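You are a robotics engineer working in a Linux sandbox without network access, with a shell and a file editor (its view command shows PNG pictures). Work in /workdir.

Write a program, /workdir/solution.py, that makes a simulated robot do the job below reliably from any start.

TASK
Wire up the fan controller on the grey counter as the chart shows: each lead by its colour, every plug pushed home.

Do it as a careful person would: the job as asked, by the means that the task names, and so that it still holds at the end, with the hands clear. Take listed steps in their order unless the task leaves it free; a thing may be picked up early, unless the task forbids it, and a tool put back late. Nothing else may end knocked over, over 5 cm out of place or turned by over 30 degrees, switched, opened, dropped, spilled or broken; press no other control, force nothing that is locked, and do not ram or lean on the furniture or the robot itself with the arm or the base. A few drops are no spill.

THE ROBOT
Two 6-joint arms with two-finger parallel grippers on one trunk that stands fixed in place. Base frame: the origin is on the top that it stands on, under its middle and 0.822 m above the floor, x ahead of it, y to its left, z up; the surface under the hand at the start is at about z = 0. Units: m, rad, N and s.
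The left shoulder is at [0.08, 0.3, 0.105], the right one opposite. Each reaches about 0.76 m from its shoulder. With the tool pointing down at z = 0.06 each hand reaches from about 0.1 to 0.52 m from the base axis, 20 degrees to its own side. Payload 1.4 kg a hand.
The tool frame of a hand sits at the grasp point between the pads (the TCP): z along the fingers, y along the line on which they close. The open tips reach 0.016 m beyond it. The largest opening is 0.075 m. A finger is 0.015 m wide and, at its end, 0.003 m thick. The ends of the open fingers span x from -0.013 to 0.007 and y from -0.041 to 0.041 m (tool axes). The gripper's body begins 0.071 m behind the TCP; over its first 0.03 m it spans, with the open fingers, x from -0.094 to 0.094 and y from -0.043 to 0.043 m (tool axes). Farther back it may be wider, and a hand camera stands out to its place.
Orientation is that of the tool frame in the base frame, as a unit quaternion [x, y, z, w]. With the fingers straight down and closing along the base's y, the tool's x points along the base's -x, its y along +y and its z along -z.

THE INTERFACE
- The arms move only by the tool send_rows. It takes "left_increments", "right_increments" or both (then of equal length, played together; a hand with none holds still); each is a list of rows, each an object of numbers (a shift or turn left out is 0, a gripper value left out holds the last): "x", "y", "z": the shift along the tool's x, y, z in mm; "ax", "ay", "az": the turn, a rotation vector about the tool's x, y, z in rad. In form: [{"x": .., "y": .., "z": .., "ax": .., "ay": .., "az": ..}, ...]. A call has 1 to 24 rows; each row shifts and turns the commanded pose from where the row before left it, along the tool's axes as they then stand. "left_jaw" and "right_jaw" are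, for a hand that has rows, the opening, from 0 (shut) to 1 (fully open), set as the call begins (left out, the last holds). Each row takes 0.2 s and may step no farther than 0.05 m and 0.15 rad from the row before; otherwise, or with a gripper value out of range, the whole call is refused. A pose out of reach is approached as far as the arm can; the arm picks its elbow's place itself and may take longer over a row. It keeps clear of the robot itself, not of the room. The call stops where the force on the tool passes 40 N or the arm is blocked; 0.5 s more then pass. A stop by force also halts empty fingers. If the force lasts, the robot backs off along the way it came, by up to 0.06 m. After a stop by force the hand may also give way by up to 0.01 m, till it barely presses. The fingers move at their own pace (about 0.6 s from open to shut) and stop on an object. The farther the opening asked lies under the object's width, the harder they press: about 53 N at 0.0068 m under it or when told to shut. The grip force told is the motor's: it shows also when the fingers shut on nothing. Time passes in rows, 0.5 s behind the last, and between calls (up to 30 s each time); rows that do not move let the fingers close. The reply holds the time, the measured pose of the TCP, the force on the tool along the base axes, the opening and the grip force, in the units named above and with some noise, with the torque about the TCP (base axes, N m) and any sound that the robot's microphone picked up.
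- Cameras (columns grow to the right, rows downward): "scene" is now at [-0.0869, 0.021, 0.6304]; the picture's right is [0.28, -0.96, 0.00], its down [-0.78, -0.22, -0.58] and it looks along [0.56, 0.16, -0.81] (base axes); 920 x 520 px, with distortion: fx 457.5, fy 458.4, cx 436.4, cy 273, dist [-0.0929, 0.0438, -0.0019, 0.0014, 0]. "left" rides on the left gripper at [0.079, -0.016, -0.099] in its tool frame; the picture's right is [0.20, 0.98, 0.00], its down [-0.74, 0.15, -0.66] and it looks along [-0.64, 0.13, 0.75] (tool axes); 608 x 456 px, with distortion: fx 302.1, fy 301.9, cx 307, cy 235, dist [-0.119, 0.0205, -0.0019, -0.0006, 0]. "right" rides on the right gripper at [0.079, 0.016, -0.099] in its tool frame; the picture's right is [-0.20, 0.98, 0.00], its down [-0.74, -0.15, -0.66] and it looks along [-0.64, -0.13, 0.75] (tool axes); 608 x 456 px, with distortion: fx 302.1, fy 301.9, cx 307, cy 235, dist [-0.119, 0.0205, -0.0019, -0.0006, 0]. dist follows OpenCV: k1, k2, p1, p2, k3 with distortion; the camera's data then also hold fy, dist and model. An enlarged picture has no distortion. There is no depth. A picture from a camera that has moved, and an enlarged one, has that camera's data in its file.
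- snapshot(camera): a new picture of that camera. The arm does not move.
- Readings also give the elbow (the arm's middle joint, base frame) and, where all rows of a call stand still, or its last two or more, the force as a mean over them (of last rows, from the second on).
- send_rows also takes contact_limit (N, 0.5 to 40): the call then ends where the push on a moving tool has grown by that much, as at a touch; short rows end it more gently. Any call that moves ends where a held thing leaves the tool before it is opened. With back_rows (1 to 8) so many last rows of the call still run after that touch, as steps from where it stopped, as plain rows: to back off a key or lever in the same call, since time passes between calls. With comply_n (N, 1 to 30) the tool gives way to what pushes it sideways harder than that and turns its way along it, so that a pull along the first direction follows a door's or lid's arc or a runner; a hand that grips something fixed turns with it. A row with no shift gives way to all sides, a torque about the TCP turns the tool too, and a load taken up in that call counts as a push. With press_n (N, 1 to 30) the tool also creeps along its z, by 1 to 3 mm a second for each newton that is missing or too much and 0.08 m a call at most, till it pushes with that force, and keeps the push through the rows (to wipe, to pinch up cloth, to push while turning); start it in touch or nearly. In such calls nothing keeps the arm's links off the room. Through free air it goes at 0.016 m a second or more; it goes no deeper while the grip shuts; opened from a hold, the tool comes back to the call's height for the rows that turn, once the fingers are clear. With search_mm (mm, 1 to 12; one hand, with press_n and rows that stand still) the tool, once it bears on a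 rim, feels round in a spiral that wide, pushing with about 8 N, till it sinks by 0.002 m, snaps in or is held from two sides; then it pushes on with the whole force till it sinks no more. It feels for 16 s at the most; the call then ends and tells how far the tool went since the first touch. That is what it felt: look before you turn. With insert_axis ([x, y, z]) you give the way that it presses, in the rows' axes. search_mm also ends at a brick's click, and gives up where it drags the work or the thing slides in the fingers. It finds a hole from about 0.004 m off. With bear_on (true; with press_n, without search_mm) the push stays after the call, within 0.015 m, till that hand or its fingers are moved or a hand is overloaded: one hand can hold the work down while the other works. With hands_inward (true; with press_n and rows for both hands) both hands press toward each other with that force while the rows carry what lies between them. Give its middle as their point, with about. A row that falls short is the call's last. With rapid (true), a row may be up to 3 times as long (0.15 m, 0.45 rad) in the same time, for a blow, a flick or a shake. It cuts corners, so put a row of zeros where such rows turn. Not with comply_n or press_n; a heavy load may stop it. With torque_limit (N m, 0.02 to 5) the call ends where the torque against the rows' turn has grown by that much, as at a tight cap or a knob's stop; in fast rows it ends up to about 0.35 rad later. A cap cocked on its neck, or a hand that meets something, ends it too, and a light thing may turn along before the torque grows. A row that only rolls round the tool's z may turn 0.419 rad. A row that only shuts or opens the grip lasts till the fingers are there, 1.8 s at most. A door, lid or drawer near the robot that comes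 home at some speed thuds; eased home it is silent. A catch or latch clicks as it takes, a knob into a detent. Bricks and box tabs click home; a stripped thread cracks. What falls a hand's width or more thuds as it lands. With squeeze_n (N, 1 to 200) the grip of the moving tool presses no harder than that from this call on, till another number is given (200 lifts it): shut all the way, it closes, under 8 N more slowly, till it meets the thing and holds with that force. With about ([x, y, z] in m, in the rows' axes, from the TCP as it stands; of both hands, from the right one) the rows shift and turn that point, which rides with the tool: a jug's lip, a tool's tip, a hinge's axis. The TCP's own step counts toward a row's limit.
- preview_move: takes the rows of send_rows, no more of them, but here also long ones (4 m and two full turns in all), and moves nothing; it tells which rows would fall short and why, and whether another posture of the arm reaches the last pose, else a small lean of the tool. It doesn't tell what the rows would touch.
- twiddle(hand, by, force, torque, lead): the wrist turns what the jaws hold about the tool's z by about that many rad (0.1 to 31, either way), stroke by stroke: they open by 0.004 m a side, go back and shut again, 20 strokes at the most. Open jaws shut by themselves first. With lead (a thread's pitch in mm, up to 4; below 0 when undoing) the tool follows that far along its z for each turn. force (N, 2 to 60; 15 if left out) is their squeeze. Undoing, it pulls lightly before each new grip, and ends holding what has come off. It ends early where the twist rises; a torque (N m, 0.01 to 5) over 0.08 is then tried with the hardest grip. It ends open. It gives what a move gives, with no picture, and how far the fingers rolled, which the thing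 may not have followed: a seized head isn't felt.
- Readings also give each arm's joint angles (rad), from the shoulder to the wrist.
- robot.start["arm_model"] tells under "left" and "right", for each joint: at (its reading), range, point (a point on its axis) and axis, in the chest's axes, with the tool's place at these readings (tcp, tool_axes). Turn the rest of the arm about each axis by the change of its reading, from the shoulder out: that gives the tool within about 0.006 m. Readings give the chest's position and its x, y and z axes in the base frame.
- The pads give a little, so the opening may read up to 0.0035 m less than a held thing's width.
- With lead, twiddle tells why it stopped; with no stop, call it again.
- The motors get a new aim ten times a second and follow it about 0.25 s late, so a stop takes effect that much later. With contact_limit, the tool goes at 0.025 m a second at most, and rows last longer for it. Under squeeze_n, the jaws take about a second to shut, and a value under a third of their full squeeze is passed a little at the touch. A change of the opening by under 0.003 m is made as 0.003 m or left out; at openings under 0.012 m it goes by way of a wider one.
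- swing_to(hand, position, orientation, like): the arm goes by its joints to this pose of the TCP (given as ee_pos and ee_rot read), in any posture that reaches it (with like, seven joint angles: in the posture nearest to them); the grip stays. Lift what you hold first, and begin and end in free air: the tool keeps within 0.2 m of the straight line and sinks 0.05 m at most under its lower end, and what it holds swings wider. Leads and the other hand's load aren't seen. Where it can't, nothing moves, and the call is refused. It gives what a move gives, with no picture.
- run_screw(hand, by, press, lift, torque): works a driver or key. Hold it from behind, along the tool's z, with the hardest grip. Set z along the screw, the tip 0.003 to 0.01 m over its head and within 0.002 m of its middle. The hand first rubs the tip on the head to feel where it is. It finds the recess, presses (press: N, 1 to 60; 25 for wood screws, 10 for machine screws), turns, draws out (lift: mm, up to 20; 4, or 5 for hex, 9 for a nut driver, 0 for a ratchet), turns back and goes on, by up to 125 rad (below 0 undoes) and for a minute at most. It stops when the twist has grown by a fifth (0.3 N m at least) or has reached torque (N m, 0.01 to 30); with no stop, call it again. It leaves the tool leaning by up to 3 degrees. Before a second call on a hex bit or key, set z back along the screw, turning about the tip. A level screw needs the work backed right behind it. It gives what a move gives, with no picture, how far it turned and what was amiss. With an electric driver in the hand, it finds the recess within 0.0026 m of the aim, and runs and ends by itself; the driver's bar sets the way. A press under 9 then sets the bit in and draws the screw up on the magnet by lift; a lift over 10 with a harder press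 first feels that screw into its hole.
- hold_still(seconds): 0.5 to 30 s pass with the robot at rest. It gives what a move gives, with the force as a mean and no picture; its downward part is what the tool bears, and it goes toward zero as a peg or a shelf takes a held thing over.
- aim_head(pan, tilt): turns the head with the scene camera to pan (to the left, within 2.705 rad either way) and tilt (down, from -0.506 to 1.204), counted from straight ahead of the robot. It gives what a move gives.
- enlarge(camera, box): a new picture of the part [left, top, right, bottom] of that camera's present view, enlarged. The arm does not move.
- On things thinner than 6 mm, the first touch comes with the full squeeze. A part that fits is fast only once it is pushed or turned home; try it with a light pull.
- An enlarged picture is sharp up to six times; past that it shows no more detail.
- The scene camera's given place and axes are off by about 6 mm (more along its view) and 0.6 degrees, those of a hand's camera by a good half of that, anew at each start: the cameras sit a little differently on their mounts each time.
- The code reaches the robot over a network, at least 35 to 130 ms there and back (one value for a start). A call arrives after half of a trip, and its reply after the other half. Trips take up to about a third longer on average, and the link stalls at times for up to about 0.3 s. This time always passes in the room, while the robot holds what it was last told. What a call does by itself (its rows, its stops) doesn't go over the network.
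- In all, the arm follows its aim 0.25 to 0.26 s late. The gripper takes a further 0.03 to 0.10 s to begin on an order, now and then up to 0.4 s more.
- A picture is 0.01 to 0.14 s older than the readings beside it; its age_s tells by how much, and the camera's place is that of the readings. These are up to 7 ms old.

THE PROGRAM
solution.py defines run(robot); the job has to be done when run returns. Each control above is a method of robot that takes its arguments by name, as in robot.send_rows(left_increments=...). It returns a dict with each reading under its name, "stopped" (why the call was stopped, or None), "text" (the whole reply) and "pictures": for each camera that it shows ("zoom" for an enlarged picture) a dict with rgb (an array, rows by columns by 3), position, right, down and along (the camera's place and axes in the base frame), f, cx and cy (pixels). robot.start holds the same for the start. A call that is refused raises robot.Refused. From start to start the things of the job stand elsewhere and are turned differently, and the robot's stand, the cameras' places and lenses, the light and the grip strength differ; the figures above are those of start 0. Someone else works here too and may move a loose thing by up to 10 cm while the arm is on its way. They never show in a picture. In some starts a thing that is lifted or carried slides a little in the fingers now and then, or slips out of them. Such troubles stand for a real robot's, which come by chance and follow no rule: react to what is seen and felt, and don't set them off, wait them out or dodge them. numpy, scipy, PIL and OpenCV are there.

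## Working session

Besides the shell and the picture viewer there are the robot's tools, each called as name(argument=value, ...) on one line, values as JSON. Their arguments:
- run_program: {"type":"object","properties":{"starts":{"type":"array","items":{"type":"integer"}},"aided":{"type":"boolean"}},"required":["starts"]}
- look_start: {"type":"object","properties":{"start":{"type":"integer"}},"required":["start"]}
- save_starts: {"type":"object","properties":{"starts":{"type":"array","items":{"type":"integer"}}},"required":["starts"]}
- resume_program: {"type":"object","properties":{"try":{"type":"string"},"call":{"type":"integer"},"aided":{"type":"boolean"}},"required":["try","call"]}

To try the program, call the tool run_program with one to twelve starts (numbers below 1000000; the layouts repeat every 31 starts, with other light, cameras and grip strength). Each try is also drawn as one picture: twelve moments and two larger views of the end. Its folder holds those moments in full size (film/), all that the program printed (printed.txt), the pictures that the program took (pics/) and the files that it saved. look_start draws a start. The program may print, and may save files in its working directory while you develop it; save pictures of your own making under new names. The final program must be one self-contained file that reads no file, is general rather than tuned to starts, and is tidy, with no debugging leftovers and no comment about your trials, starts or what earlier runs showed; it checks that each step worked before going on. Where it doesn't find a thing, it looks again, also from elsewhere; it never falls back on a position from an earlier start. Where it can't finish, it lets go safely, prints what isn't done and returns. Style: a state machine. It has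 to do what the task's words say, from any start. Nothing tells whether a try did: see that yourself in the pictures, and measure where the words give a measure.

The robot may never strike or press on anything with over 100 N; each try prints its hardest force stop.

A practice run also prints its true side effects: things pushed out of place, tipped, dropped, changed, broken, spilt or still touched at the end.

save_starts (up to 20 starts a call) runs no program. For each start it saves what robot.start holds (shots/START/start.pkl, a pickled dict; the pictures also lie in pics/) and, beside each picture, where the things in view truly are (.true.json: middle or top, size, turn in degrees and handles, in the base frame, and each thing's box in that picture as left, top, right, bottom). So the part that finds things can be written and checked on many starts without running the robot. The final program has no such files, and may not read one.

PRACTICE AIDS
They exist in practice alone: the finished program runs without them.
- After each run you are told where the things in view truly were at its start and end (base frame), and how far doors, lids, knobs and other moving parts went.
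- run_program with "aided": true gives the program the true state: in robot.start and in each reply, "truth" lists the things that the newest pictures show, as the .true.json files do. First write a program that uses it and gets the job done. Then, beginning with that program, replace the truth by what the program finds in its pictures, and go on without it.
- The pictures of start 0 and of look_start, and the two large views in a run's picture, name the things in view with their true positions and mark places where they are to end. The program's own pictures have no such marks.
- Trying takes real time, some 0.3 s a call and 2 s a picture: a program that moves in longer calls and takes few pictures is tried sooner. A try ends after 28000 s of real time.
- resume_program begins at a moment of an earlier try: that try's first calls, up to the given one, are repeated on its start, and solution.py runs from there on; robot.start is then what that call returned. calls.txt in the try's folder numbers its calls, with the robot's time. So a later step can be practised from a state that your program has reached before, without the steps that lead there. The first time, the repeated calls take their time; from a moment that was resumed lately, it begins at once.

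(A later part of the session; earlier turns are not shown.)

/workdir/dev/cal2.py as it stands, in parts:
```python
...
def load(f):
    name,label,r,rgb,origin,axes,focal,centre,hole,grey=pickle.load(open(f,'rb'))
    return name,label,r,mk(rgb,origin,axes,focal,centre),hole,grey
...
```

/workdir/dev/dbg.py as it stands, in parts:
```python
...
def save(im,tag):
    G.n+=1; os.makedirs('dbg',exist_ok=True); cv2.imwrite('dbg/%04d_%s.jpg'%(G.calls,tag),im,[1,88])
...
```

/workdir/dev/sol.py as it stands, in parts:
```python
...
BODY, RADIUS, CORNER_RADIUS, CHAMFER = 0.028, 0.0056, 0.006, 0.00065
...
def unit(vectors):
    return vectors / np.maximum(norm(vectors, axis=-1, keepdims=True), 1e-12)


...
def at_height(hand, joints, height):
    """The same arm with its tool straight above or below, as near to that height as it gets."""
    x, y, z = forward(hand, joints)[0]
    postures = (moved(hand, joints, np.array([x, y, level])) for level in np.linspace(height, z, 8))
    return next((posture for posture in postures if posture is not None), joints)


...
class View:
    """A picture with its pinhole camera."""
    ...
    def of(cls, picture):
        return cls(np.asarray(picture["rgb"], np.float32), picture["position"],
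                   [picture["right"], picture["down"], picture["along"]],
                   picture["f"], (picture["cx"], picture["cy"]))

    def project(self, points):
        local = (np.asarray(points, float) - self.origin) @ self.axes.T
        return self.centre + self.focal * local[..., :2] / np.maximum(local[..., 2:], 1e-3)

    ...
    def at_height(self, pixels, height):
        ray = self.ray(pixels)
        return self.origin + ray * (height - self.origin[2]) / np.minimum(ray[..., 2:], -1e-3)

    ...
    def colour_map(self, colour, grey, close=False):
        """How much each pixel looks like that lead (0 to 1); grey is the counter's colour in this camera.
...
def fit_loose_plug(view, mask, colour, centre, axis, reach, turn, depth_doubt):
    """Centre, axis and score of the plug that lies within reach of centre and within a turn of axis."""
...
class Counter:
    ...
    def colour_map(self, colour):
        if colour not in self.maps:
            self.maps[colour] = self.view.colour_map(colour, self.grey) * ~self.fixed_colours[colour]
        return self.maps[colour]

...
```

```bash
cd /workdir; grep -n "def \|^class " dev/parts/20_vision.py dev/parts/40_world.py; awk '/def fit_standing_plug/,/^def [a-z_]*\(.*XXXX/' dev/parts/20_vision.py | head -60; awk '/def close_up/,/def arch_distance/' dev/parts/40_world.py | head -120
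```

```text
dev/parts/20_vision.py:5:class View:
dev/parts/20_vision.py:8:    def __init__(self, rgb, origin, axes, focal, centre):
dev/parts/20_vision.py:13:    def of(cls, picture):
dev/parts/20_vision.py:18:    def project(self, points):
dev/parts/20_vision.py:22:    def ray(self, pixels):
dev/parts/20_vision.py:26:    def at_height(self, pixels, height):
dev/parts/20_vision.py:30:    def scale(self, point):
dev/parts/20_vision.py:34:    def around(self, point, half):
dev/parts/20_vision.py:40:    def colour_map(self, colour, grey, close=False):
dev/parts/20_vision.py:61:    def edge_map(self, floor=0.035):
dev/parts/20_vision.py:70:def stitch(views):
dev/parts/20_vision.py:87:def sample(image, pixels):
dev/parts/20_vision.py:96:def widen(edges, sigma):
dev/parts/20_vision.py:102:def edge_support(edges, starts, ends, count):
dev/parts/20_vision.py:110:def climb(score, start, spread, rounds=10, count=160):
dev/parts/20_vision.py:130:def facing_frame(view, centres, axes):
dev/parts/20_vision.py:136:def outline_score(view, mask, centres, axes, gap):
dev/parts/20_vision.py:143:    def colour(lengthwise, across, depth=0.0):
dev/parts/20_vision.py:150:    def end(sign, shift):
dev/parts/20_vision.py:163:def find_plugs(view, mask, resting_place, depth_doubt=0.002):
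dev/parts/20_vision.py:190:        def score(trials, gap):
dev/parts/20_vision.py:208:def find_cable(view, mask, middle, reach):
dev/parts/20_vision.py:226:def fit_hand_camera(views):
dev/parts/20_vision.py:231:    def score(shifts, edges):
dev/parts/20_vision.py:242:def ridge_points(view, fronts, axes, rolls, behind):
dev/parts/20_vision.py:250:def line_support(edges, corners, count):
dev/parts/20_vision.py:256:def plug_edges(view, edges, colour, fronts, axes, rolls, bare):
dev/parts/20_vision.py:263:    def lengthwise(starts, ends):
dev/parts/20_vision.py:266:    def crosswise(corners):
dev/parts/20_vision.py:274:def plug_ends(view, edges, colour, fronts, axes, rolls):
dev/parts/20_vision.py:279:    def circle(along, radius, turns):
dev/parts/20_vision.py:294:def plug_likeness(view, edges, mask, colour, fronts, axes, rolls, bare, gap=0.0012):
dev/parts/20_vision.py:301:    def tint(lengthwise, sideways, depth):
dev/parts/20_vision.py:314:def fit_loose_plug(view, mask, colour, centre, axis, reach, turn, depth_doubt):
dev/parts/20_vision.py:319:    def pose(trials):
dev/parts/20_vision.py:322:    def likeness(trials, edges):
dev/parts/20_vision.py:326:    def score(trials, edges):
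dev/parts/20_vision.py:349:def held_pose(trials):
dev/parts/20_vision.py:357:def foreshortened(view, pose, turns):
dev/parts/20_vision.py:370:def fit_held_plug(view, mask, colour, usual, doubt):
dev/parts/20_vision.py:375:    def likeness(trials, edges):
dev/parts/20_vision.py:378:    def score(trials, edges):
dev/parts/20_vision.py:382:    def polish(pose):
dev/parts/20_vision.py:385:    def refine(pose):
dev/parts/20_vision.py:402:def ring_points(centres, leans, radius, count=48):
dev/parts/20_vision.py:409:def fit_ring(view, guess, radius, doubt, hidden, grey):
dev/parts/20_vision.py:420:    def score(trials, edges, gap):
dev/parts/20_vision.py:444:def find_hole(view, guess, reach):
dev/parts/20_vision.py:453:def fit_standing_plug(view, edges, hole, low, high):
dev/parts/20_vision.py:457:    def outline(trials, edges):
dev/parts/20_vision.py:462:    def score(trials, edges):
dev/parts/20_vision.py:472:def gap_darkness(view, hole, grey):
dev/parts/20_vision.py:481:def stands_high(view, hole, grey):
dev/parts/20_vision.py:495:def fit_panel(view):
dev/parts/20_vision.py:506:    def score(trials, image):
dev/parts/40_world.py:6:class Grip:
dev/parts/40_world.py:14:class Plug:
dev/parts/40_world.py:18:    def __init__(self, centre, axis, score=1.0):
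dev/parts/40_world.py:23:    def grasp(self, grip):
dev/parts/40_world.py:32:class Cable(Plug):
dev/parts/40_world.py:36:    def carried(self, plug, rest):
dev/parts/40_world.py:43:class Counter:
dev/parts/40_world.py:46:    def __init__(self, robot):
dev/parts/40_world.py:51:    def to_base(self, points):
dev/parts/40_world.py:54:    def to_panel(self, points):
dev/parts/40_world.py:57:    def socket(self, name):
dev/parts/40_world.py:60:    def walls(self):
dev/parts/40_world.py:69:    def aim(self, pan, tilt):
dev/parts/40_world.py:73:    def photograph(self):
dev/parts/40_world.py:82:    def socket_view(self, name):
dev/parts/40_world.py:88:    def find_devices(self):
dev/parts/40_world.py:105:    def cover(self, blocks, margin):
dev/parts/40_world.py:113:    def colour_map(self, colour):
dev/parts/40_world.py:118:    def resting_place(self, view, pixel):
dev/parts/40_world.py:126:    def sight_margin(self, camera, points):
dev/parts/40_world.py:131:    def in_sight(self, points):
dev/parts/40_world.py:137:    def in_the_open(self, plug):
dev/parts/40_world.py:141:    def loose_plugs(self, colour, view, mask, grey):
dev/parts/40_world.py:155:    def cable(self, colour):
dev/parts/40_world.py:161:    def strands(self, colour):
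dev/parts/40_world.py:167:    def covered(self, colour, others):
dev/parts/40_world.py:179:    def looks_empty(self, name):
dev/parts/40_world.py:188:    def looks_raised(self, name):
dev/parts/40_world.py:192:    def clutter(self, colours):
dev/parts/40_world.py:200:    def clearance(self, place, axes, opening=PICK_OPENING, tip=PINCH):
dev/parts/40_world.py:209:    def arch_distance(self, points, finishing=None):
dev/parts/40_world.py:219:    def intrusion(self, place, axes, finishing=None):
dev/parts/40_world.py:224:    def route(self, hand, start, end, tip):
dev/parts/40_world.py:226:        def cost(corners):
def fit_standing_plug(view, edges, hole, low, high):
    """How well a plug fits whose front is between low and high over its socket, and how plain that front is."""
    wide = widen(edges, 2.5)

    def outline(trials, edges):
        axes = unit(np.column_stack([trials[:, 1:3], -np.ones(len(trials))]))
        front, back = ridge_points(view, hole - trials[:, :1] * axes, axes, trials[:, 3], (0, BODY))
        return line_support(edges, front, 6), edge_support(edges, front, back, 10).mean(axis=1), line_support(edges, back, 6)

    def score(trials, edges):
        return (np.average(outline(trials, edges), axis=0, weights=(2, 3, 1)) - trials[:, 1:3] ** 2 @ [6, 2]
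                - 200 * abs(trials[:, 0] - np.clip(trials[:, 0], low, high)))

    spread = np.array([(high - low) / 3, 0.03, 0.03, 0.3])
    pose, _ = climb(lambda t: score(t, wide), [(low + high) / 2, 0, 0, 0.25], spread, 6, 80)
    pose, value = climb(lambda t: score(t, edges), pose, spread / 3, 6, 80)
    return value, outline(pose[None], edges)[0][0]


def gap_darkness(view, hole, grey):
    """How dark (0 to 1) a gap shows between a standing plug and the ring in front of it."""
    toward, along = direction(bearing(view.origin - hole)), np.arange(-0.004, 0.0056, 0.00025)
    points = hole + along[:, None, None] * toward + np.linspace(-0.0025, 0.0025, 11)[:, None] * np.cross(UP, toward)
    value = sample(view.rgb / grey, view.project(points)).max(axis=2)
    banks = np.minimum(np.maximum.accumulate(value), np.maximum.accumulate(value[::-1])[::-1])
    return np.percentile((1 - value / np.maximum(banks, 1e-3))[along > -0.001].max(axis=0), 70)


def stands_high(view, hole, grey):
    """Whether the plug in a socket stands off the ring: the hole shows under it, or its outline lies too high."""
    if gap_darkness(view, hole, grey) > 0.38:
        return True
    edges = view.edge_map(0.015)
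    front = direction(bearing(view.origin - hole) + np.linspace(-0.7, 0.7, 9))
    rim = line_support(widen(edges, 1.5), view.project(hole + RING_RADIUS * front)[None], 3)[0]
    face = sample(view.rgb / grey, view.project(hole + np.linspace(0.0055, 0.008, 4)[:, None, None] * front[2:-2]))
    if rim < 0.4 or np.percentile(face.min(axis=2) / np.maximum(face.max(axis=2), 1e-3), 10) < 0.75:
        return False  # a cable lies across its foot
    (home, _), (high, plain) = (fit_standing_plug(view, edges, hole, *span) for span in ((-0.001, 0.001), (0.002, 0.007)))
    return high > home + 0.02 and plain > 0.42


def fit_panel(view):
    """Place of the controller's middle socket, the turn of the panel and the fit's score, from the scene picture."""
    step = 0.001
    xs, ys = np.arange(0.15, 0.72, step), np.arange(-0.45, 0.70, step)
    plane = np.stack(np.broadcast_arrays(xs[:, None], ys, TOP), axis=-1)
    top_view = sample(view.rgb.min(axis=2), view.project(plane))
    radius = np.hypot(*np.mgrid[-13:14, -13:14]) * step
    ring = (ramp(radius, RING_RADIUS + 0.0007, RING_RADIUS - 0.0007) * ramp(radius, 0.001, 0.004)).astype(np.float32)
    likeness = np.maximum(np.pad(cv2.matchTemplate(top_view, ring, cv2.TM_CCOEFF_NORMED), 13), 0) ** 2
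    layout = np.array(list(SOCKETS.values()))

    def score(trials, image):
        cos, sin = trials[:, 3:] * np.cos(trials[:, 2:3]), trials[:, 3:] * np.sin(trials[:, 2:3])
        x = trials[:, :1] + cos * layout[:, 0] - sin * layout[:, 1]
        y = trials[:, 1:2] + sin * layout[:, 0] + cos * layout[:, 1]
        return sample(image, np.stack([y - ys[0], x - xs[0]], axis=-1) / step).mean(axis=1)

    grid = lattice(np.arange(0.18, 0.48, 0.004), np.arange(-0.05, 0.40, 0.004), np.linspace(-0.2, 0.2, 21), [1])
```

```bash
cd /workdir; cat dev/parts/40_world.py | sed -n 1,222p; sed -n 294,348p dev/parts/20_vision.py; cat dev/dbg.py
```

```text
# --------------------------------------------------------------------------- the counter

@dataclass
class Grip:
    """A hand's way to take a plug: tilted along it, rolled round it, the pin toward the camera's side unless flipped."""
    hand: str
    tilt: float
    roll: float = 0.0
    flipped: bool = False


class Plug:
    """A loose plug: the middle of its body, where its pin points and how far that dips."""
    radius, pinch = RADIUS, REACH - BODY / 2

    def __init__(self, centre, axis, score=1.0):
        self.centre, self.heading, self.score = centre, bearing(axis), score
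        self.dip = np.arcsin(-axis[2]) if axis[2] < -0.42 else 0.0
        self.axis = direction(self.heading, -self.dip)

    def grasp(self, grip):
        """The tool pose that takes it, with the fingers' ends down on what it lies on."""
        axes = tool_axes(self.heading + np.pi * grip.flipped, grip.tilt)
        axes = Rotation.from_rotvec(grip.roll * direction(self.heading)).as_matrix() @ axes
        pinch = self.centre - self.axis * (0 if grip.flipped else self.pinch)
        lowest = ((FINGER_ENDS - PINCH) @ axes[2]).min()
        return pinch - axes @ PINCH - (0 if self.dip else lowest + self.radius) * UP, axes


class Cable(Plug):
    """A straight piece of a lead's cable, by which a plug that the fingers cannot get round is drawn into the open."""
    radius, pinch = CABLE_RADIUS, 0

    def carried(self, plug, rest):
        """Where it goes as that plug goes to rest."""
        turn = about(2, rest.heading - plug.heading)
        centre = rest.centre + turn @ (self.centre - plug.centre)
        return Cable(np.array([*centre[:2], self.radius]), turn @ self.axis)


class Counter:
    """What the scene camera knows: the devices, the seated plugs and the loose leads."""

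    def __init__(self, robot):
        self.robot = robot
        self.origin = self.axes = self.view = self.grey = self.lens = None
        self.fixed_colours, self.maps, self.holes, self.seated = {}, {}, {}, {}

    def to_base(self, points):
        return self.origin + np.asarray(points, float) @ self.axes.T

    def to_panel(self, points):
        return (np.asarray(points, float) - self.origin) @ self.axes

    def socket(self, name):
        return self.to_base([*SOCKETS[name], TOP])

    def walls(self):
        """Points along the upper edges of the cases, each with the direction into its wall."""
        for x0, x1, y0, y1, top in CASES:
            for x in np.linspace(x0 + 0.019, x1 - 0.019, 3):
                yield self.to_base([x, y0, top]), self.axes[:, 1]
                yield self.to_base([x, y1, top]), -self.axes[:, 1]
            for y in np.linspace(y0 + 0.019, y1 - 0.019, int((y1 - y0) / 0.024)):
                yield self.to_base([x1, y, top]), -self.axes[:, 0]

    def aim(self, pan, tilt):
        self.robot.aim_head(pan=pan, tilt=tilt)
        self.lens = View.of(self.robot.snapshot(camera="scene")["pictures"]["scene"])

    def photograph(self):
        """Takes a sharp picture of the working area."""
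        corners = self.lens.project([[0.05, 0.62, 0], [0.6, 0.62, TOP], [0.6, -0.36, TOP], [0.05, -0.25, 0]])
        low, high = np.maximum(corners.min(axis=0), 0), np.minimum(corners.max(axis=0), self.lens.rgb.shape[1::-1])
        self.view = mosaic(self.robot, "scene", low, high)
        bare = lattice(np.linspace(0.1, 0.45, 40), np.linspace(-0.2, 0.2, 40), [0])
        self.grey = np.median(sample(self.view.rgb, self.view.project(bare)), axis=0)
        self.maps = {}

    def socket_view(self, name):
        """A sharp picture of a socket and of what stands in it."""
        middle = self.socket(name) + 0.01 * UP
        view = close_up(self.robot, "scene", self.lens, middle, 150)
        return view.around(middle, int(0.03 * view.scale(middle)))

    def find_devices(self):
        self.photograph()
        place, turn, score = fit_panel(self.view)
        if score < 0.45:
            return False
        self.origin, self.axes = np.array([*place, 0]), about(2, turn)
        self.holes = {name: find_hole(self.socket_view(name), self.socket(name), 0.01)[0] for name in SOCKETS}
        devices = self.cover(np.vstack([CASES, TABS, BACKDROP]), 0.004)
        for colour in PIN_LENGTH:
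            fixed = (devices & (self.view.colour_map(colour, self.grey) > 0.3)).astype(np.uint8)
            for hand, radius in (("left", 0.04), ("right", 0.06)) if colour == "white" else ():
                for point in link_points(hand, PARK[hand]):
                    pixel = self.view.project(point).astype(int).tolist()
                    cv2.circle(fixed, pixel, int(radius * self.view.scale(point)), 1, -1)
            self.fixed_colours[colour] = cv2.dilate(fixed, np.ones((3, 3), np.uint8)) > 0
        return True

    def cover(self, blocks, margin):
        """The pixels of the scene picture that show these blocks."""
        image = np.zeros(self.view.rgb.shape[:2], np.uint8)
        for x0, x1, y0, y1, top in blocks:
            corners = list(product((x0 - margin, x1 + margin), (y0 - margin, y1 + margin), (0, top + margin)))
            cv2.fillConvexPoly(image, cv2.convexHull(self.view.project(self.to_base(corners)).astype(np.int32)), 1)
        return image > 0

    def colour_map(self, colour):
        if colour not in self.maps:
            self.maps[colour] = self.view.colour_map(colour, self.grey) * ~self.fixed_colours[colour]
        return self.maps[colour]

    def resting_place(self, view, pixel):
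        """Where the sight line through a pixel first comes within a plug's radius of the counter or a case."""
        points = np.array([view.at_height(pixel, height) for height in np.linspace(TOP + 0.006, 0.006, 21)])
        meets = block_distance(self.to_panel(points), CASES) < 0.0062
        point = points[meets.argmax() if meets.any() else -1]
        on_counter = 0 < point[0] < self.origin[0] + 0.27 and -0.45 < point[1] < 0.68
        return point if on_counter and block_distance(point, ROBOT_FEET) > 0 else None

    def sight_margin(self, camera, points):
        """How far the lines from a camera to these points on the counter pass from the upper edges of the cases."""
        rays = camera - points
        return block_distance(self.to_panel(points + rays * (TOP - 0.002 - points[..., 2:]) / rays[..., 2:]), CASES)

    def in_sight(self, points):
        """Which of these points on the counter the scene camera sees past the cases and the parked arms."""
        links = np.vstack([link_points(hand, PARK[hand]) for hand in SIDE]) - self.view.origin
        passing = norm(np.cross(unit(points - self.view.origin)[:, None], links), axis=2).min(axis=1)
        return (passing > 0.055) & (self.sight_margin(self.view.origin, points) > 0.02)

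    def in_the_open(self, plug):
        """Whether a plug lies well in front of the controller, where no arch will hang and no case is in the way."""
        return self.to_panel(plug.centre)[0] < -0.075

    def loose_plugs(self, colour, view, mask, grey):
        """The plugs of that colour that are in no socket, judged by their outline and their edges; the likeliest first."""
        standing = [view.project(self.socket(name) + BODY / 2 * UP)
                    for name, seated in self.seated.items() if seated == colour]
        plugs = []
        for outline, centre, axis in find_plugs(view, mask, lambda pixel: self.resting_place(view, pixel))[:6]:
            if all(norm(view.project(centre) - pixel) > 0.024 * view.scale(centre) for pixel in standing):
                part = view.around(centre, int(0.06 * view.scale(centre)))
                centre, axis, score = fit_loose_plug(part, part.colour_map(colour, grey, True), colour,
                                                     centre, axis, 0.006, 0.3, 0.003)
                plugs.append(Plug(centre, axis, (outline + score) / 2))
        plugs.sort(key=lambda plug: -plug.score)
        return [plug for plug in plugs[:3] if plug.score > max(plugs[0].score - 0.15, 0.62)]

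    def cable(self, colour):
        """The pieces of that lead's cable that lie on the open counter."""
        pieces = find_cable(self.view, self.colour_map(colour), self.to_base([-0.05, 0, 0]), 0.5)
        return [Cable(centre, axis) for centre, axis in pieces
                if (place := self.resting_place(self.view, self.view.project(centre))) is not None and place[2] < 0.008]

    def strands(self, colour):
        """The pixels of each connected part of a lead in the scene picture."""
        solid = cv2.morphologyEx((self.colour_map(colour) > 0.5).astype(np.uint8), cv2.MORPH_OPEN, np.ones((3, 3)))
        count, labels, stats, _ = cv2.connectedComponentsWithStats(solid)
        return (labels == label for label in range(1, count) if stats[label, cv2.CC_STAT_AREA] > 300)

    def covered(self, colour, others):
        """Whether one of these other leads lies over this one, and so parts it in the picture."""
        over = np.zeros(self.view.rgb.shape[:2], np.uint8)
        for strand in (strand for other in others for strand in self.strands(other)):
            over |= strand
        over = cv2.dilate(over, np.ones((3, 3))) > 0
        leads = over | (self.colour_map(colour) > 0.5)
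        distances = [cv2.distanceTransform((~strand).astype(np.uint8), cv2.DIST_L2, 5)[leads]
                     for strand in self.strands(colour)]
        ways = (first + second for first, second in combinations(distances, 2))
        return any(way.min() < 50 and np.any(way[over[leads]] < way.min() + 2) for way in ways)

    def looks_empty(self, name):
        """Whether a socket that had its plug shows its dark hole in its bright ring again, with no plug over it."""
        middles = self.socket(name) + lattice(*[np.linspace(-0.004, 0.004, 9)] * 2, [0])
        rings = ring_points(middles, np.zeros((len(middles), 2)), 0.006, 16)
        holes, rings = (sample(self.view.rgb, self.view.project(points)) for points in (middles, rings))
        body = self.view.project(self.socket(name) + lattice([0], [-0.002, 0.002], np.linspace(0.01, 0.025, 6)))
        return ((rings.min(axis=(1, 2)) / (holes.max(axis=1) + 10)).max() > 1.55
                and sample(self.colour_map(self.seated[name]), body).mean() < 0.4)

    def looks_raised(self, name):
        """Whether a seated plug has been drawn partly out."""
        return stands_high(self.socket_view(name), self.holes[name], self.grey)

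    def clutter(self, colours):
        """A function that gives the distance of points on the counter from the nearest of these leads."""
        xs, ys = np.arange(-0.05, 0.65, 0.002), np.arange(-0.5, 0.75, 0.002)
        pixels = self.view.project(np.stack(np.broadcast_arrays(xs[:, None], ys, 0.003), axis=-1))
        leads = sample(np.max([self.colour_map(colour) for colour in colours], axis=0), pixels) > 0.6
        distance = cv2.distanceTransform((~leads).astype(np.uint8), cv2.DIST_L2, 3) * 0.002
        return lambda points: sample(distance, (points[:, 1::-1] - [ys[0], xs[0]]) / 0.002)

    def clearance(self, place, axes, opening=PICK_OPENING, tip=PINCH):
        """The distance of the hand, and of the tip of what it holds, from devices, seated plugs and the robot's feet."""
        centres, radii = hand_balls(place, axes, opening)
        centres, radii = np.vstack([centres, place + axes @ tip]), np.append(radii, 0.002)
        standing = [(x - 0.006, x + 0.006, y - 0.006, y + 0.006, TOP + 0.045) for x, y in map(SOCKETS.get, self.seated)]
        distance = np.minimum(block_distance(self.to_panel(centres), np.vstack([CASES, BACKDROP, *standing])),
                              block_distance(centres, ROBOT_FEET))
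        return (distance - radii).min()

    def arch_distance(self, points, finishing=None):
        """How far points are from the upright planes in which the finished leads arch, and one that is being finished."""
        distance = np.ones(len(points))
        for _, *ends in WIRING:
            if set(ends) <= {*self.seated, finishing}:
                start, end = (self.socket(name)[:2] for name in ends)
                part = np.clip((points[:, :2] - start) @ (end - start) / norm(end - start) ** 2, 0, 1)
                distance = np.minimum(distance, norm(points[:, :2] - start - part[:, None] * (end - start), axis=1))
        return distance

    def intrusion(self, place, axes, finishing=None):
        """How much of the hand (0 to 1) is among those arches; a lead that is pushed over stays bent."""
        centres, radii = hand_balls(place, axes, PICK_OPENING)
        return ramp(self.arch_distance(centres, finishing) - radii, 0.05, 0).mean()
def plug_likeness(view, edges, mask, colour, fronts, axes, rolls, bare, gap=0.0012):
    """How well a plug fits a close picture: its edges, its colour, and how sharply that ends at its sides and front."""
    side, toward = facing_frame(view, fronts, axes)
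    slant = np.sign(np.sum(axes * (view.origin - fronts), axis=1))[:, None]
    along, across = np.tile([0.15, 0.45, 0.75], 2) * bare * BODY, np.repeat([1, -1], 3)
    cap = np.array([-0.8, -0.55, 0.55, 0.8])

    def tint(lengthwise, sideways, depth):
        points = (fronts[:, None] + lengthwise[:, None] * axes[:, None]
                  + sideways[:, None] * side[:, None] + depth[..., None] * toward[:, None])
        return sample(mask, view.project(points)).mean(axis=1)

    bulge = -slant * np.sqrt(1 - cap ** 2) * RADIUS
    sides = tint(-along, across * (RADIUS - gap), 0 * along) - tint(-along, across * (RADIUS + gap), 0 * along)
    front = tint(0 * cap - gap, cap * RADIUS, bulge) - tint(0 * cap + gap, cap * RADIUS, bulge)
    face = tint(-np.array([gap, gap, *along[:3]]), np.array([-0.2, 0.2, 0, 0, 0]) * RADIUS, np.full(5, RADIUS))
    shape = plug_edges(view, edges, colour, fronts, axes, rolls, bare)
    return shape + 0.4 * np.clip((sides + front) / 2, shape, 1) + 0.4 * np.minimum(face - 1, 0)


def fit_loose_plug(view, mask, colour, centre, axis, reach, turn, depth_doubt):
    """Centre, axis and score of the plug that lies within reach of centre and within a turn of axis."""
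    edges, sight = view.edge_map(), unit(centre - view.origin)
    coarse, wide = (widen(edges, size * view.scale(centre)) for size in (0.001, 0.0005))

    def pose(trials):
        return centre + trials[:, :3] @ [[1, 0, 0], [0, 1, 0], sight], direction(*trials[:, 3:5].T)

    def likeness(trials, edges):
        centres, axes = pose(trials)
        return plug_likeness(view, edges, mask, colour, centres + BODY / 2 * axes, axes, trials[:, 5], 1)

    def score(trials, edges):
        return (likeness(trials, edges) - 0.02 * (trials[:, 2] / depth_doubt) ** 2 - 0.15 * abs(trials[:, 4])
                - 2 * norm(trials[:, :2], axis=1))

    span = np.arange(-reach, reach, 0.0017)
    grid = lattice(span, span, [0], bearing(axis) + np.arange(-turn, turn + 0.01, 0.15), [0, -0.6], [0.25])
    grid = grid[(norm(grid[:, :2], axis=1) < reach) & (sample(mask, view.project(pose(grid)[0])) > 0.3)]
    if not len(grid):
        return centre, axis, 0
    by_edges, by_outline = np.hstack([(score(part, coarse), outline_score(view, mask, *pose(part), 0.002))
                                      for part in np.array_split(grid, 1 + len(grid) // 4000)])
    fits = []
    for weight in (1, 0) * 4:
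        trial = grid[(by_edges + weight * by_outline).argmax()]
        by_edges[norm((grid - trial) * [1, 1, 0, 0.01, 0.006, 0], axis=1) < 0.004] = -9
        trial, _ = climb(lambda t: score(t, wide), trial, [0.001, 0.001, depth_doubt, 0.07, 0.2, 0.3], 8, 120)
        fits.append(climb(lambda t: score(t, edges), trial, [0.0003, 0.0003, depth_doubt / 3, 0.015, 0.07, 0.08], 8, 120))
        if fits[-1][1] > 0.85:
            break
    trial = max(fits, key=lambda fit: fit[1])[0][None]
    return *(part[0] for part in pose(trial)), likeness(trial, edges)[0]


"""dev-only tracing: wraps sol's functions, writes log.txt and overlay jpgs into the run folder."""
import time; T0=time.time()
import sys,os,pickle,functools,traceback; sys.path.insert(0,'/workdir/dev')
import numpy as np, cv2, sol
from sol import *
np.set_printoptions(precision=1,suppress=True,linewidth=200)
class G: n=0; calls=0; t=0; job=None; log=None; truth=None; state=''; shots=True; stop=None
def L(*a): print('%4d %4.0f %4.0f'%(G.calls,G.t,time.time()-T0),*a,file=G.log,flush=True)
def mm(v): return np.round(np.asarray(v)*1000,1)
def bgr(V): return np.ascontiguousarray(np.clip(V.rgb,0,255)[:,:,::-1].astype(np.uint8))
def save(im,tag):
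    G.n+=1; os.makedirs('dbg',exist_ok=True); cv2.imwrite('dbg/%04d_%s.jpg'%(G.calls,tag),im,[1,88])
def ln(im,a,b,c=(255,0,255)): cv2.line(im,tuple((a*16).astype(int)),tuple((b*16).astype(int)),c,1,cv2.LINE_AA,4)
class Proxy:
    def __init__(s,r): s._r=r; s.start=r.start; s.Refused=r.Refused
    def __getattr__(s,k):
        f=getattr(s._r,k)
        def g(**a):
            rep=f(**a); G.calls+=1; G.t=rep.get('time',G.t)
            if 'truth' in rep: G.truth=rep['truth']
            if k in('send_rows','swing_to'):
                h=a.get('hand') or ('left' if 'left_increments' in a else 'right')
                ex=[l[:150] for l in rep['text'].split('\n') if not l.startswith(('stops so far','left_','right_','chest','head pan','time','left joints','right joints'))]
                o={x:(round(v,3) if isinstance(v,float) else v) for x,v in a.items() if not x.endswith('ments') and x not in('hand','position','orientation','like')}
                L('     .',k[:5],h[0],len(a.get(h+'_increments',[])),o or '','p',mm(rep[h+'_ee_pos']),'F',np.array(rep[h+'_wrist_force']),'w',mm(rep[h+'_gripper_width']),ex or '')
            return rep
        return g
def hook(obj,name,after):
    f=getattr(obj,name)
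    @functools.wraps(f)
    def g(*a,**k):
        r=f(*a,**k); after(r,*a,**k); return r
    setattr(obj,name,g)
def desc(p): return (round(float(p.score),2),mm(p.centre).round().astype(int).tolist(),int(np.degrees(p.heading)),int(np.degrees(p.dip)))
def arrow(im,view,p):
    u=view.project([p.centre-p.axis*BODY/2,p.centre+p.axis*BODY/2]).astype(int); cv2.arrowedLine(im,tuple(u[0]),tuple(u[1]),(255,0,255),1,tipLength=0.2); cv2.putText(im,'%.2f'%p.score,tuple(u[1]+[15,0]),0,0.6,(255,0,255),2)
def a_loose(r,c,colour,view,*a,**k):
    im=bgr(view)
    for p in r[:4]: arrow(im,view,p)
    L('  plugs',colour,[desc(p) for p in r[:3]]); save(im,'scene')
def a_fit(r,view,mask,colour,*a,**k):
    if G.state in('survey','search','clear_away'): return
    dump('loose',view,a,r); p=Plug(*r); im=bgr(view); arrow(im,view,p); L('  seen',desc(p),'rise %d'%np.degrees(np.arcsin(r[1][2])),'moved',mm(r[0]-a[0])); save(im,'find')
def dump(tag,view,*a):
    os.makedirs('fits',exist_ok=True); pickle.dump((cv2.imencode('.jpg',bgr(view),[1,96])[1],view.origin,view.axes,view.focal,view.centre,G.job.arm.grey,G.job.colour,a),open('fits/%04d_%s.pkl'%(G.calls,tag),'wb'))
def a_held(r,view,mask,colour,*a,**k):
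    dump('held',view,a,r); p,s=r[:2]; im=bgr(view); fr,ax=held_pose(p[None])
    A,B=[c[0] for c in ridge_points(view,*held_pose(p[None]),p[5:],(0,BODY))]
    for a,b in [*zip(A,B),*zip(A,A[1:]),*zip(B,B[1:])]: ln(im,a,b)
    cv2.circle(im,tuple(view.project(fr[0]+ax[0]*PIN_LENGTH[colour]).astype(int)),2,(0,255,0),-1)
    L('  held %.2f'%s,mm(p[:3]),np.degrees([*p[3:5],wrap(6*p[5])/6])); G.im=im; G.imcall=G.calls; save(im,'held')
def a_ring(r,view,guess,*a,**k):
    dump('ring',view,(guess,*a[:2]),r); c,n,s=r[:3]; im=G.im if G.imcall==G.calls else bgr(view); j=G.job
    for u in view.project(ring_points(c[None],n[None,:2]/n[2],a[0]))[0]: cv2.circle(im,tuple((u*16).astype(int)),14,(0,0,255),-1,cv2.LINE_AA,4)
    R=turn_between(n,UP); L('  ring %.2f'%s,'moved',mm(R@(c-j.arm.place)+j.arm.place-guess),'to_hole',mm(R@(c-j.arm.place-j.axes@j.held.tip)),'plug',np.degrees(-(R@j.axes@j.held.axis)[:2])); save(im,'held')
def a_sock(r,j,*a,**k):
    if G.state in('enter','push','confirm'): L('  sunk',mm(j.sunk),'F %.1f'%j.stroke.force,'travel',mm(j.stroke.travel),'snap'*j.stroke.snapped)
hook(Job,'sight_socket',a_sock)
def a_cable(r,view,mask,middle,reach):
    if G.state!='tug': return
    im=bgr(view)
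    for c,a in r: ln(im,*view.project([c-0.005*a,c+0.005*a]))
    cv2.circle(im,tuple(view.project(middle).astype(int)),5,(0,255,0),1); L('  cable',[mm(c-middle).round().tolist()[:2] for c,a in r[:4]]); save(im,'find')
hook(sol,'find_cable',a_cable)
def a_steer(r,arm,point,*a,**k):
    if G.state=='swing': L('  lead',mm((arm.told[0]+arm.told[1]@point-arm.where(point))@np.column_stack([G.job.fixture[1],UP])))
hook(Arm,'steer',a_steer)
def a_cal(r,views): L('  camera',mm(r[0]),round(r[1],2))
def a_high(r,view,hole,grey):
    c=G.job.counter; name=min(c.holes,key=lambda n:norm(c.holes[n]-hole)); os.makedirs('stand',exist_ok=True); label=name in G.left_high
    pickle.dump((name,label,r,np.clip(view.rgb,0,255).astype(np.uint8),view.origin,view.axes,view.focal,view.centre,hole,grey),open('stand/%04d.pkl'%G.calls,'wb'))
    if r or label: L('  high',name,'label',label,'seen',r)
G.left_high={}
hook(sol,'stands_high',a_high)
def a_panel(r,view): L('  panel',mm(r[0]),np.degrees(r[1]).round(1),round(r[2],2))
hook(Counter,'loose_plugs',a_loose); hook(sol,'fit_loose_plug',a_fit); hook(sol,'fit_held_plug',a_held); hook(sol,'fit_ring',a_ring); hook(sol,'fit_hand_camera',a_cal); hook(sol,'fit_panel',a_panel)
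class Stop(Exception): pass
def state(name):
    f=getattr(Job,name)
    @functools.wraps(f)
    def g(s):
        G.job=s; G.state=name
        if s.counter.origin is not None:
            snap(s,name)
            if G.stop and G.stop(s,name): raise Stop()
        L('==',name,s.colour,s.socket,s.arm.hand if s.arm else '',*(['at',mm(s.plan.plug.centre).round(),'cost %.2f tilt %d roll %d flip %d'%(s.plan.cost,np.degrees(s.plan.grip.tilt),np.degrees(s.plan.grip.roll),s.plan.grip.flipped),(mm(s.plan.rest.centre),int(np.degrees(s.plan.rest.heading))) if s.plan.rest else ''] if name in('pick','tug') else []))
        try: r=f(s)
        except Exception as e:
            L('!!',type(e).__name__,e); raise
        finally:
            if G.shots and name in G.shots: save(bgr(View.of(s.robot.snapshot(camera='scene')['pictures']['scene'])),'after_'+name)
        return r
    setattr(Job,name,g)
for n in 'prepare survey pick lay_down carry back_off stand swing aim enter withdraw push release recover finish tug inspect nudge reseat search clear_away confirm sweep hoist'.split():
    if hasattr(Job,n): state(n)
def snap(s,name):
    os.makedirs('st',exist_ok=True); c=s.counter
    if getattr(G,'viewid',None)!=id(c.view) and c.view is not None:
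        G.viewid=id(c.view); G.viewfile=os.path.abspath('st/view%d.pkl'%G.calls); v=c.view
        pickle.dump(((cv2.imencode('.jpg',bgr(v),[1,95])[1],v.origin,v.axes,v.focal,v.centre),{k:(np.packbits(v),v.shape) for k,v in c.fixed_colours.items()}),open(G.viewfile,'wb'))
    def lite(v): return View(np.zeros(v.rgb.shape[:2]+(0,),np.uint8),v.origin,v.axes,v.focal,v.centre) if isinstance(v,View) else v
    pickle.dump(dict(calls=G.calls,state=name,hand=s.arm.hand if s.arm else None,view=getattr(G,'viewfile',None),arms={h:{k:lite(v) for k,v in vars(a).items() if k!='robot'} for h,a in s.arms.items()},
        counter={k:(View(np.zeros(v.rgb.shape[:2]+(0,),np.uint8),v.origin,v.axes,v.focal,v.centre) if isinstance(v,View) else v) for k,v in vars(c).items() if k not in('robot','view','maps','fixed_colours')},
        seatings={n:replace(x,arm=x.arm.hand) for n,x in s.seatings.items()},job={k:v for k,v in vars(s).items() if k not in('arms','robot','counter','arm','stroke','seatings') and not callable(v)},stroke=s.stroke and {k:v for k,v in vars(s.stroke).items() if k!='arm'}),open('st/%d.pkl'%G.calls,'wb'))
def load_job(robot,resume=None,shots=(),stop=None):
    G.log=open('log.txt','w'); G.shots=shots; G.stop=stop; job=Job.__new__(Job); robot=Proxy(robot)
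    if resume:
        run,n=resume; import glob; d=pickle.load(open(glob.glob('/workdir/runs/%s/st/%d.pkl'%(run,n))[0],'rb')); G.calls=d['calls']
        robot.start=dict(robot.start); robot.start['pictures']=pickle.load(open('/workdir/shots/0/start.pkl','rb'))['pictures']
    job.__init__(robot); G.job=job
    if resume:
        for h,a in job.arms.items(): vars(a).update(d['arms'][h])
        vars(job.counter).update(d['counter']); vars(job).update(d['job']); job.arm=job.arms.get(d.get('hand'))
        job.seatings={n:replace(x,arm=job.arms[x.arm]) for n,x in d.get('seatings',{}).items()}
        if d.get('stroke'): job.stroke=Stroke.__new__(Stroke); vars(job.stroke).update(d['stroke'],arm=job.arm)
        if d.get('view'):
            (j,*cam),fixed=pickle.load(open(d['view'],'rb')); job.counter.view=View(cv2.imdecode(j,1)[:,:,::-1].astype(np.float32),*cam)
        else: fixed=d.get('fixed',{})
        job.counter.fixed_colours={k:np.unpackbits(v)[:s[0]*s[1]].reshape(s)>0 for k,(v,s) in fixed.items()}
        job.prepare=getattr(job,d.get('state','survey')); job.planner=job.plans
    return job
def main(robot,shots=(),stop=None,resume=None):
    job=load_job(robot,resume,shots,stop)
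    try: job.run()
    except Stop: print('dev stop')
    except Exception: L(traceback.format_exc()); print(traceback.format_exc()[-150:])
    print('calls',G.calls,'time',G.t)
def shot(job,tag,point=None,width=200):
    if point is None: V=View.of(job.robot.snapshot(camera='scene')['pictures']['scene'])
    else:
        u=job.counter.lens.project(point); V=enlarge(job.robot,'scene',[u[0]-width/2,u[1]-width*.375,u[0]+width/2,u[1]+width*.375])
    save(bgr(V),tag)
def a_follow(r,arm,*a,**k):
    if G.state=='hoist' and G.shots and 'hoist' in G.shots: shot(G.job,'after_up')
hook(Arm,'follow',a_follow)
```

```bash
cd /workdir; cat > dev/twin.py <<'E'
import sys,json; sys.path.insert(0,'dev')
from sol import *
from PIL import Image
ims=[]
for n,px in ((504,(440,380)),(507,(540,400)),(512,(560,370)),(518,(540,370))):
    j=json.load(open(f'runs/077_start268/pics/{n:03d}_zoom.json')); j['rgb']=np.array(Image.open(f'runs/077_start268/pics/{n:03d}_zoom.png').convert('RGB'))
    v=View.of(j); s=v.rgb.shape[1]/1000
    px=np.array(px)*s
    c=v.at_height(px,0.006); ax=unit(v.at_height(px+[8,-50],0.006)-c)
    grey=np.median(v.rgb[:150].reshape(-1,3),axis=0)
    im=np.ascontiguousarray(v.rgb.astype(np.uint8))
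    for g in (grey,grey*0.8,grey*1.25):
        m=v.colour_map('white',g,True)
        ce,a,sc=fit_loose_plug(v,m,'white',c,ax,0.012,0.3,0.003)
        u=v.project([ce-a*BODY/2,ce+a*BODY/2]).astype(int); cv2.arrowedLine(im,tuple(u[0]),tuple(u[1]),(255,0,255),2); print(n,v.rgb.shape,ce.round(4),round(sc,2),g)
    ims.append(im)
Image.fromarray(np.vstack([np.hstack(ims[:2]),np.hstack(ims[2:])])).save('view/m0.png')
E
python dev/twin.py; sed -n 452,487p runs/077_start268/calls.txt | tr '\n' ';'
```

```text
504 (454, 608, 3) [ 0.1724 -0.1389  0.0058] 0.8 [113. 118. 118.]
504 (454, 608, 3) [ 0.173  -0.1385  0.0053] 0.76 [90.4 94.4 94.4]
504 (454, 608, 3) [ 0.1725 -0.139   0.0056] 0.81 [141.25 147.5  147.5 ]
507 (454, 608, 3) [ 0.1779 -0.1234  0.0067] 0.83 [105. 109. 109.]
507 (454, 608, 3) [ 0.1779 -0.1234  0.0067] 0.83 [84.       87.200005 87.200005]
507 (454, 608, 3) [ 0.1768 -0.1238  0.0079] 0.87 [131.25 136.25 136.25]
512 (454, 608, 3) [ 0.1691 -0.1354  0.0081] 0.75 [107. 112. 111.]
512 (454, 608, 3) [ 0.1689 -0.1354  0.0083] 0.76 [85.6 89.6 88.8]
512 (454, 608, 3) [ 0.1688 -0.1354  0.0085] 0.77 [133.75 140.   138.75]
518 (454, 608, 3) [ 0.17   -0.1344  0.0063] 0.74 [ 99. 102. 102.]
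518 (454, 608, 3) [ 0.1698 -0.1344  0.0066] 0.73 [79.200005 81.6      81.6     ]
518 (454, 608, 3) [ 0.17   -0.1344  0.0063] 0.75 [123.75 127.5  127.5 ]
452 596.3 s enlarge;453 596.4 s enlarge;454 596.5 s enlarge;455 596.9 s enlarge;456 597.0 s enlarge;457 597.1 s enlarge;458 597.2 s enlarge;459 608.2 s send_rows;460 612.6 s send_rows;461 612.7 s enlarge;462 621.8 s send_rows;463 621.9 s enlarge;464 624.0 s send_rows;465 624.8 s send_rows;466 625.6 s send_rows;467 626.4 s send_rows;468 626.5 s enlarge;469 629.2 s send_rows;470 630.0 s send_rows;471 631.4 s send_rows;472 632.4 s send_rows;473 633.2 s send_rows;474 633.3 s enlarge;475 635.1 s send_rows;476 636.5 s send_rows;477 637.4 s send_rows;478 638.2 s send_rows;479 639.0 s send_rows;480 639.8 s send_rows;481 639.8 s enlarge;482 647.1 s send_rows;483 648.5 s send_rows;484 650.1 s send_rows;485 655.5 s send_rows;486 657.9 s send_rows;487 658.8 s swing_to;
```

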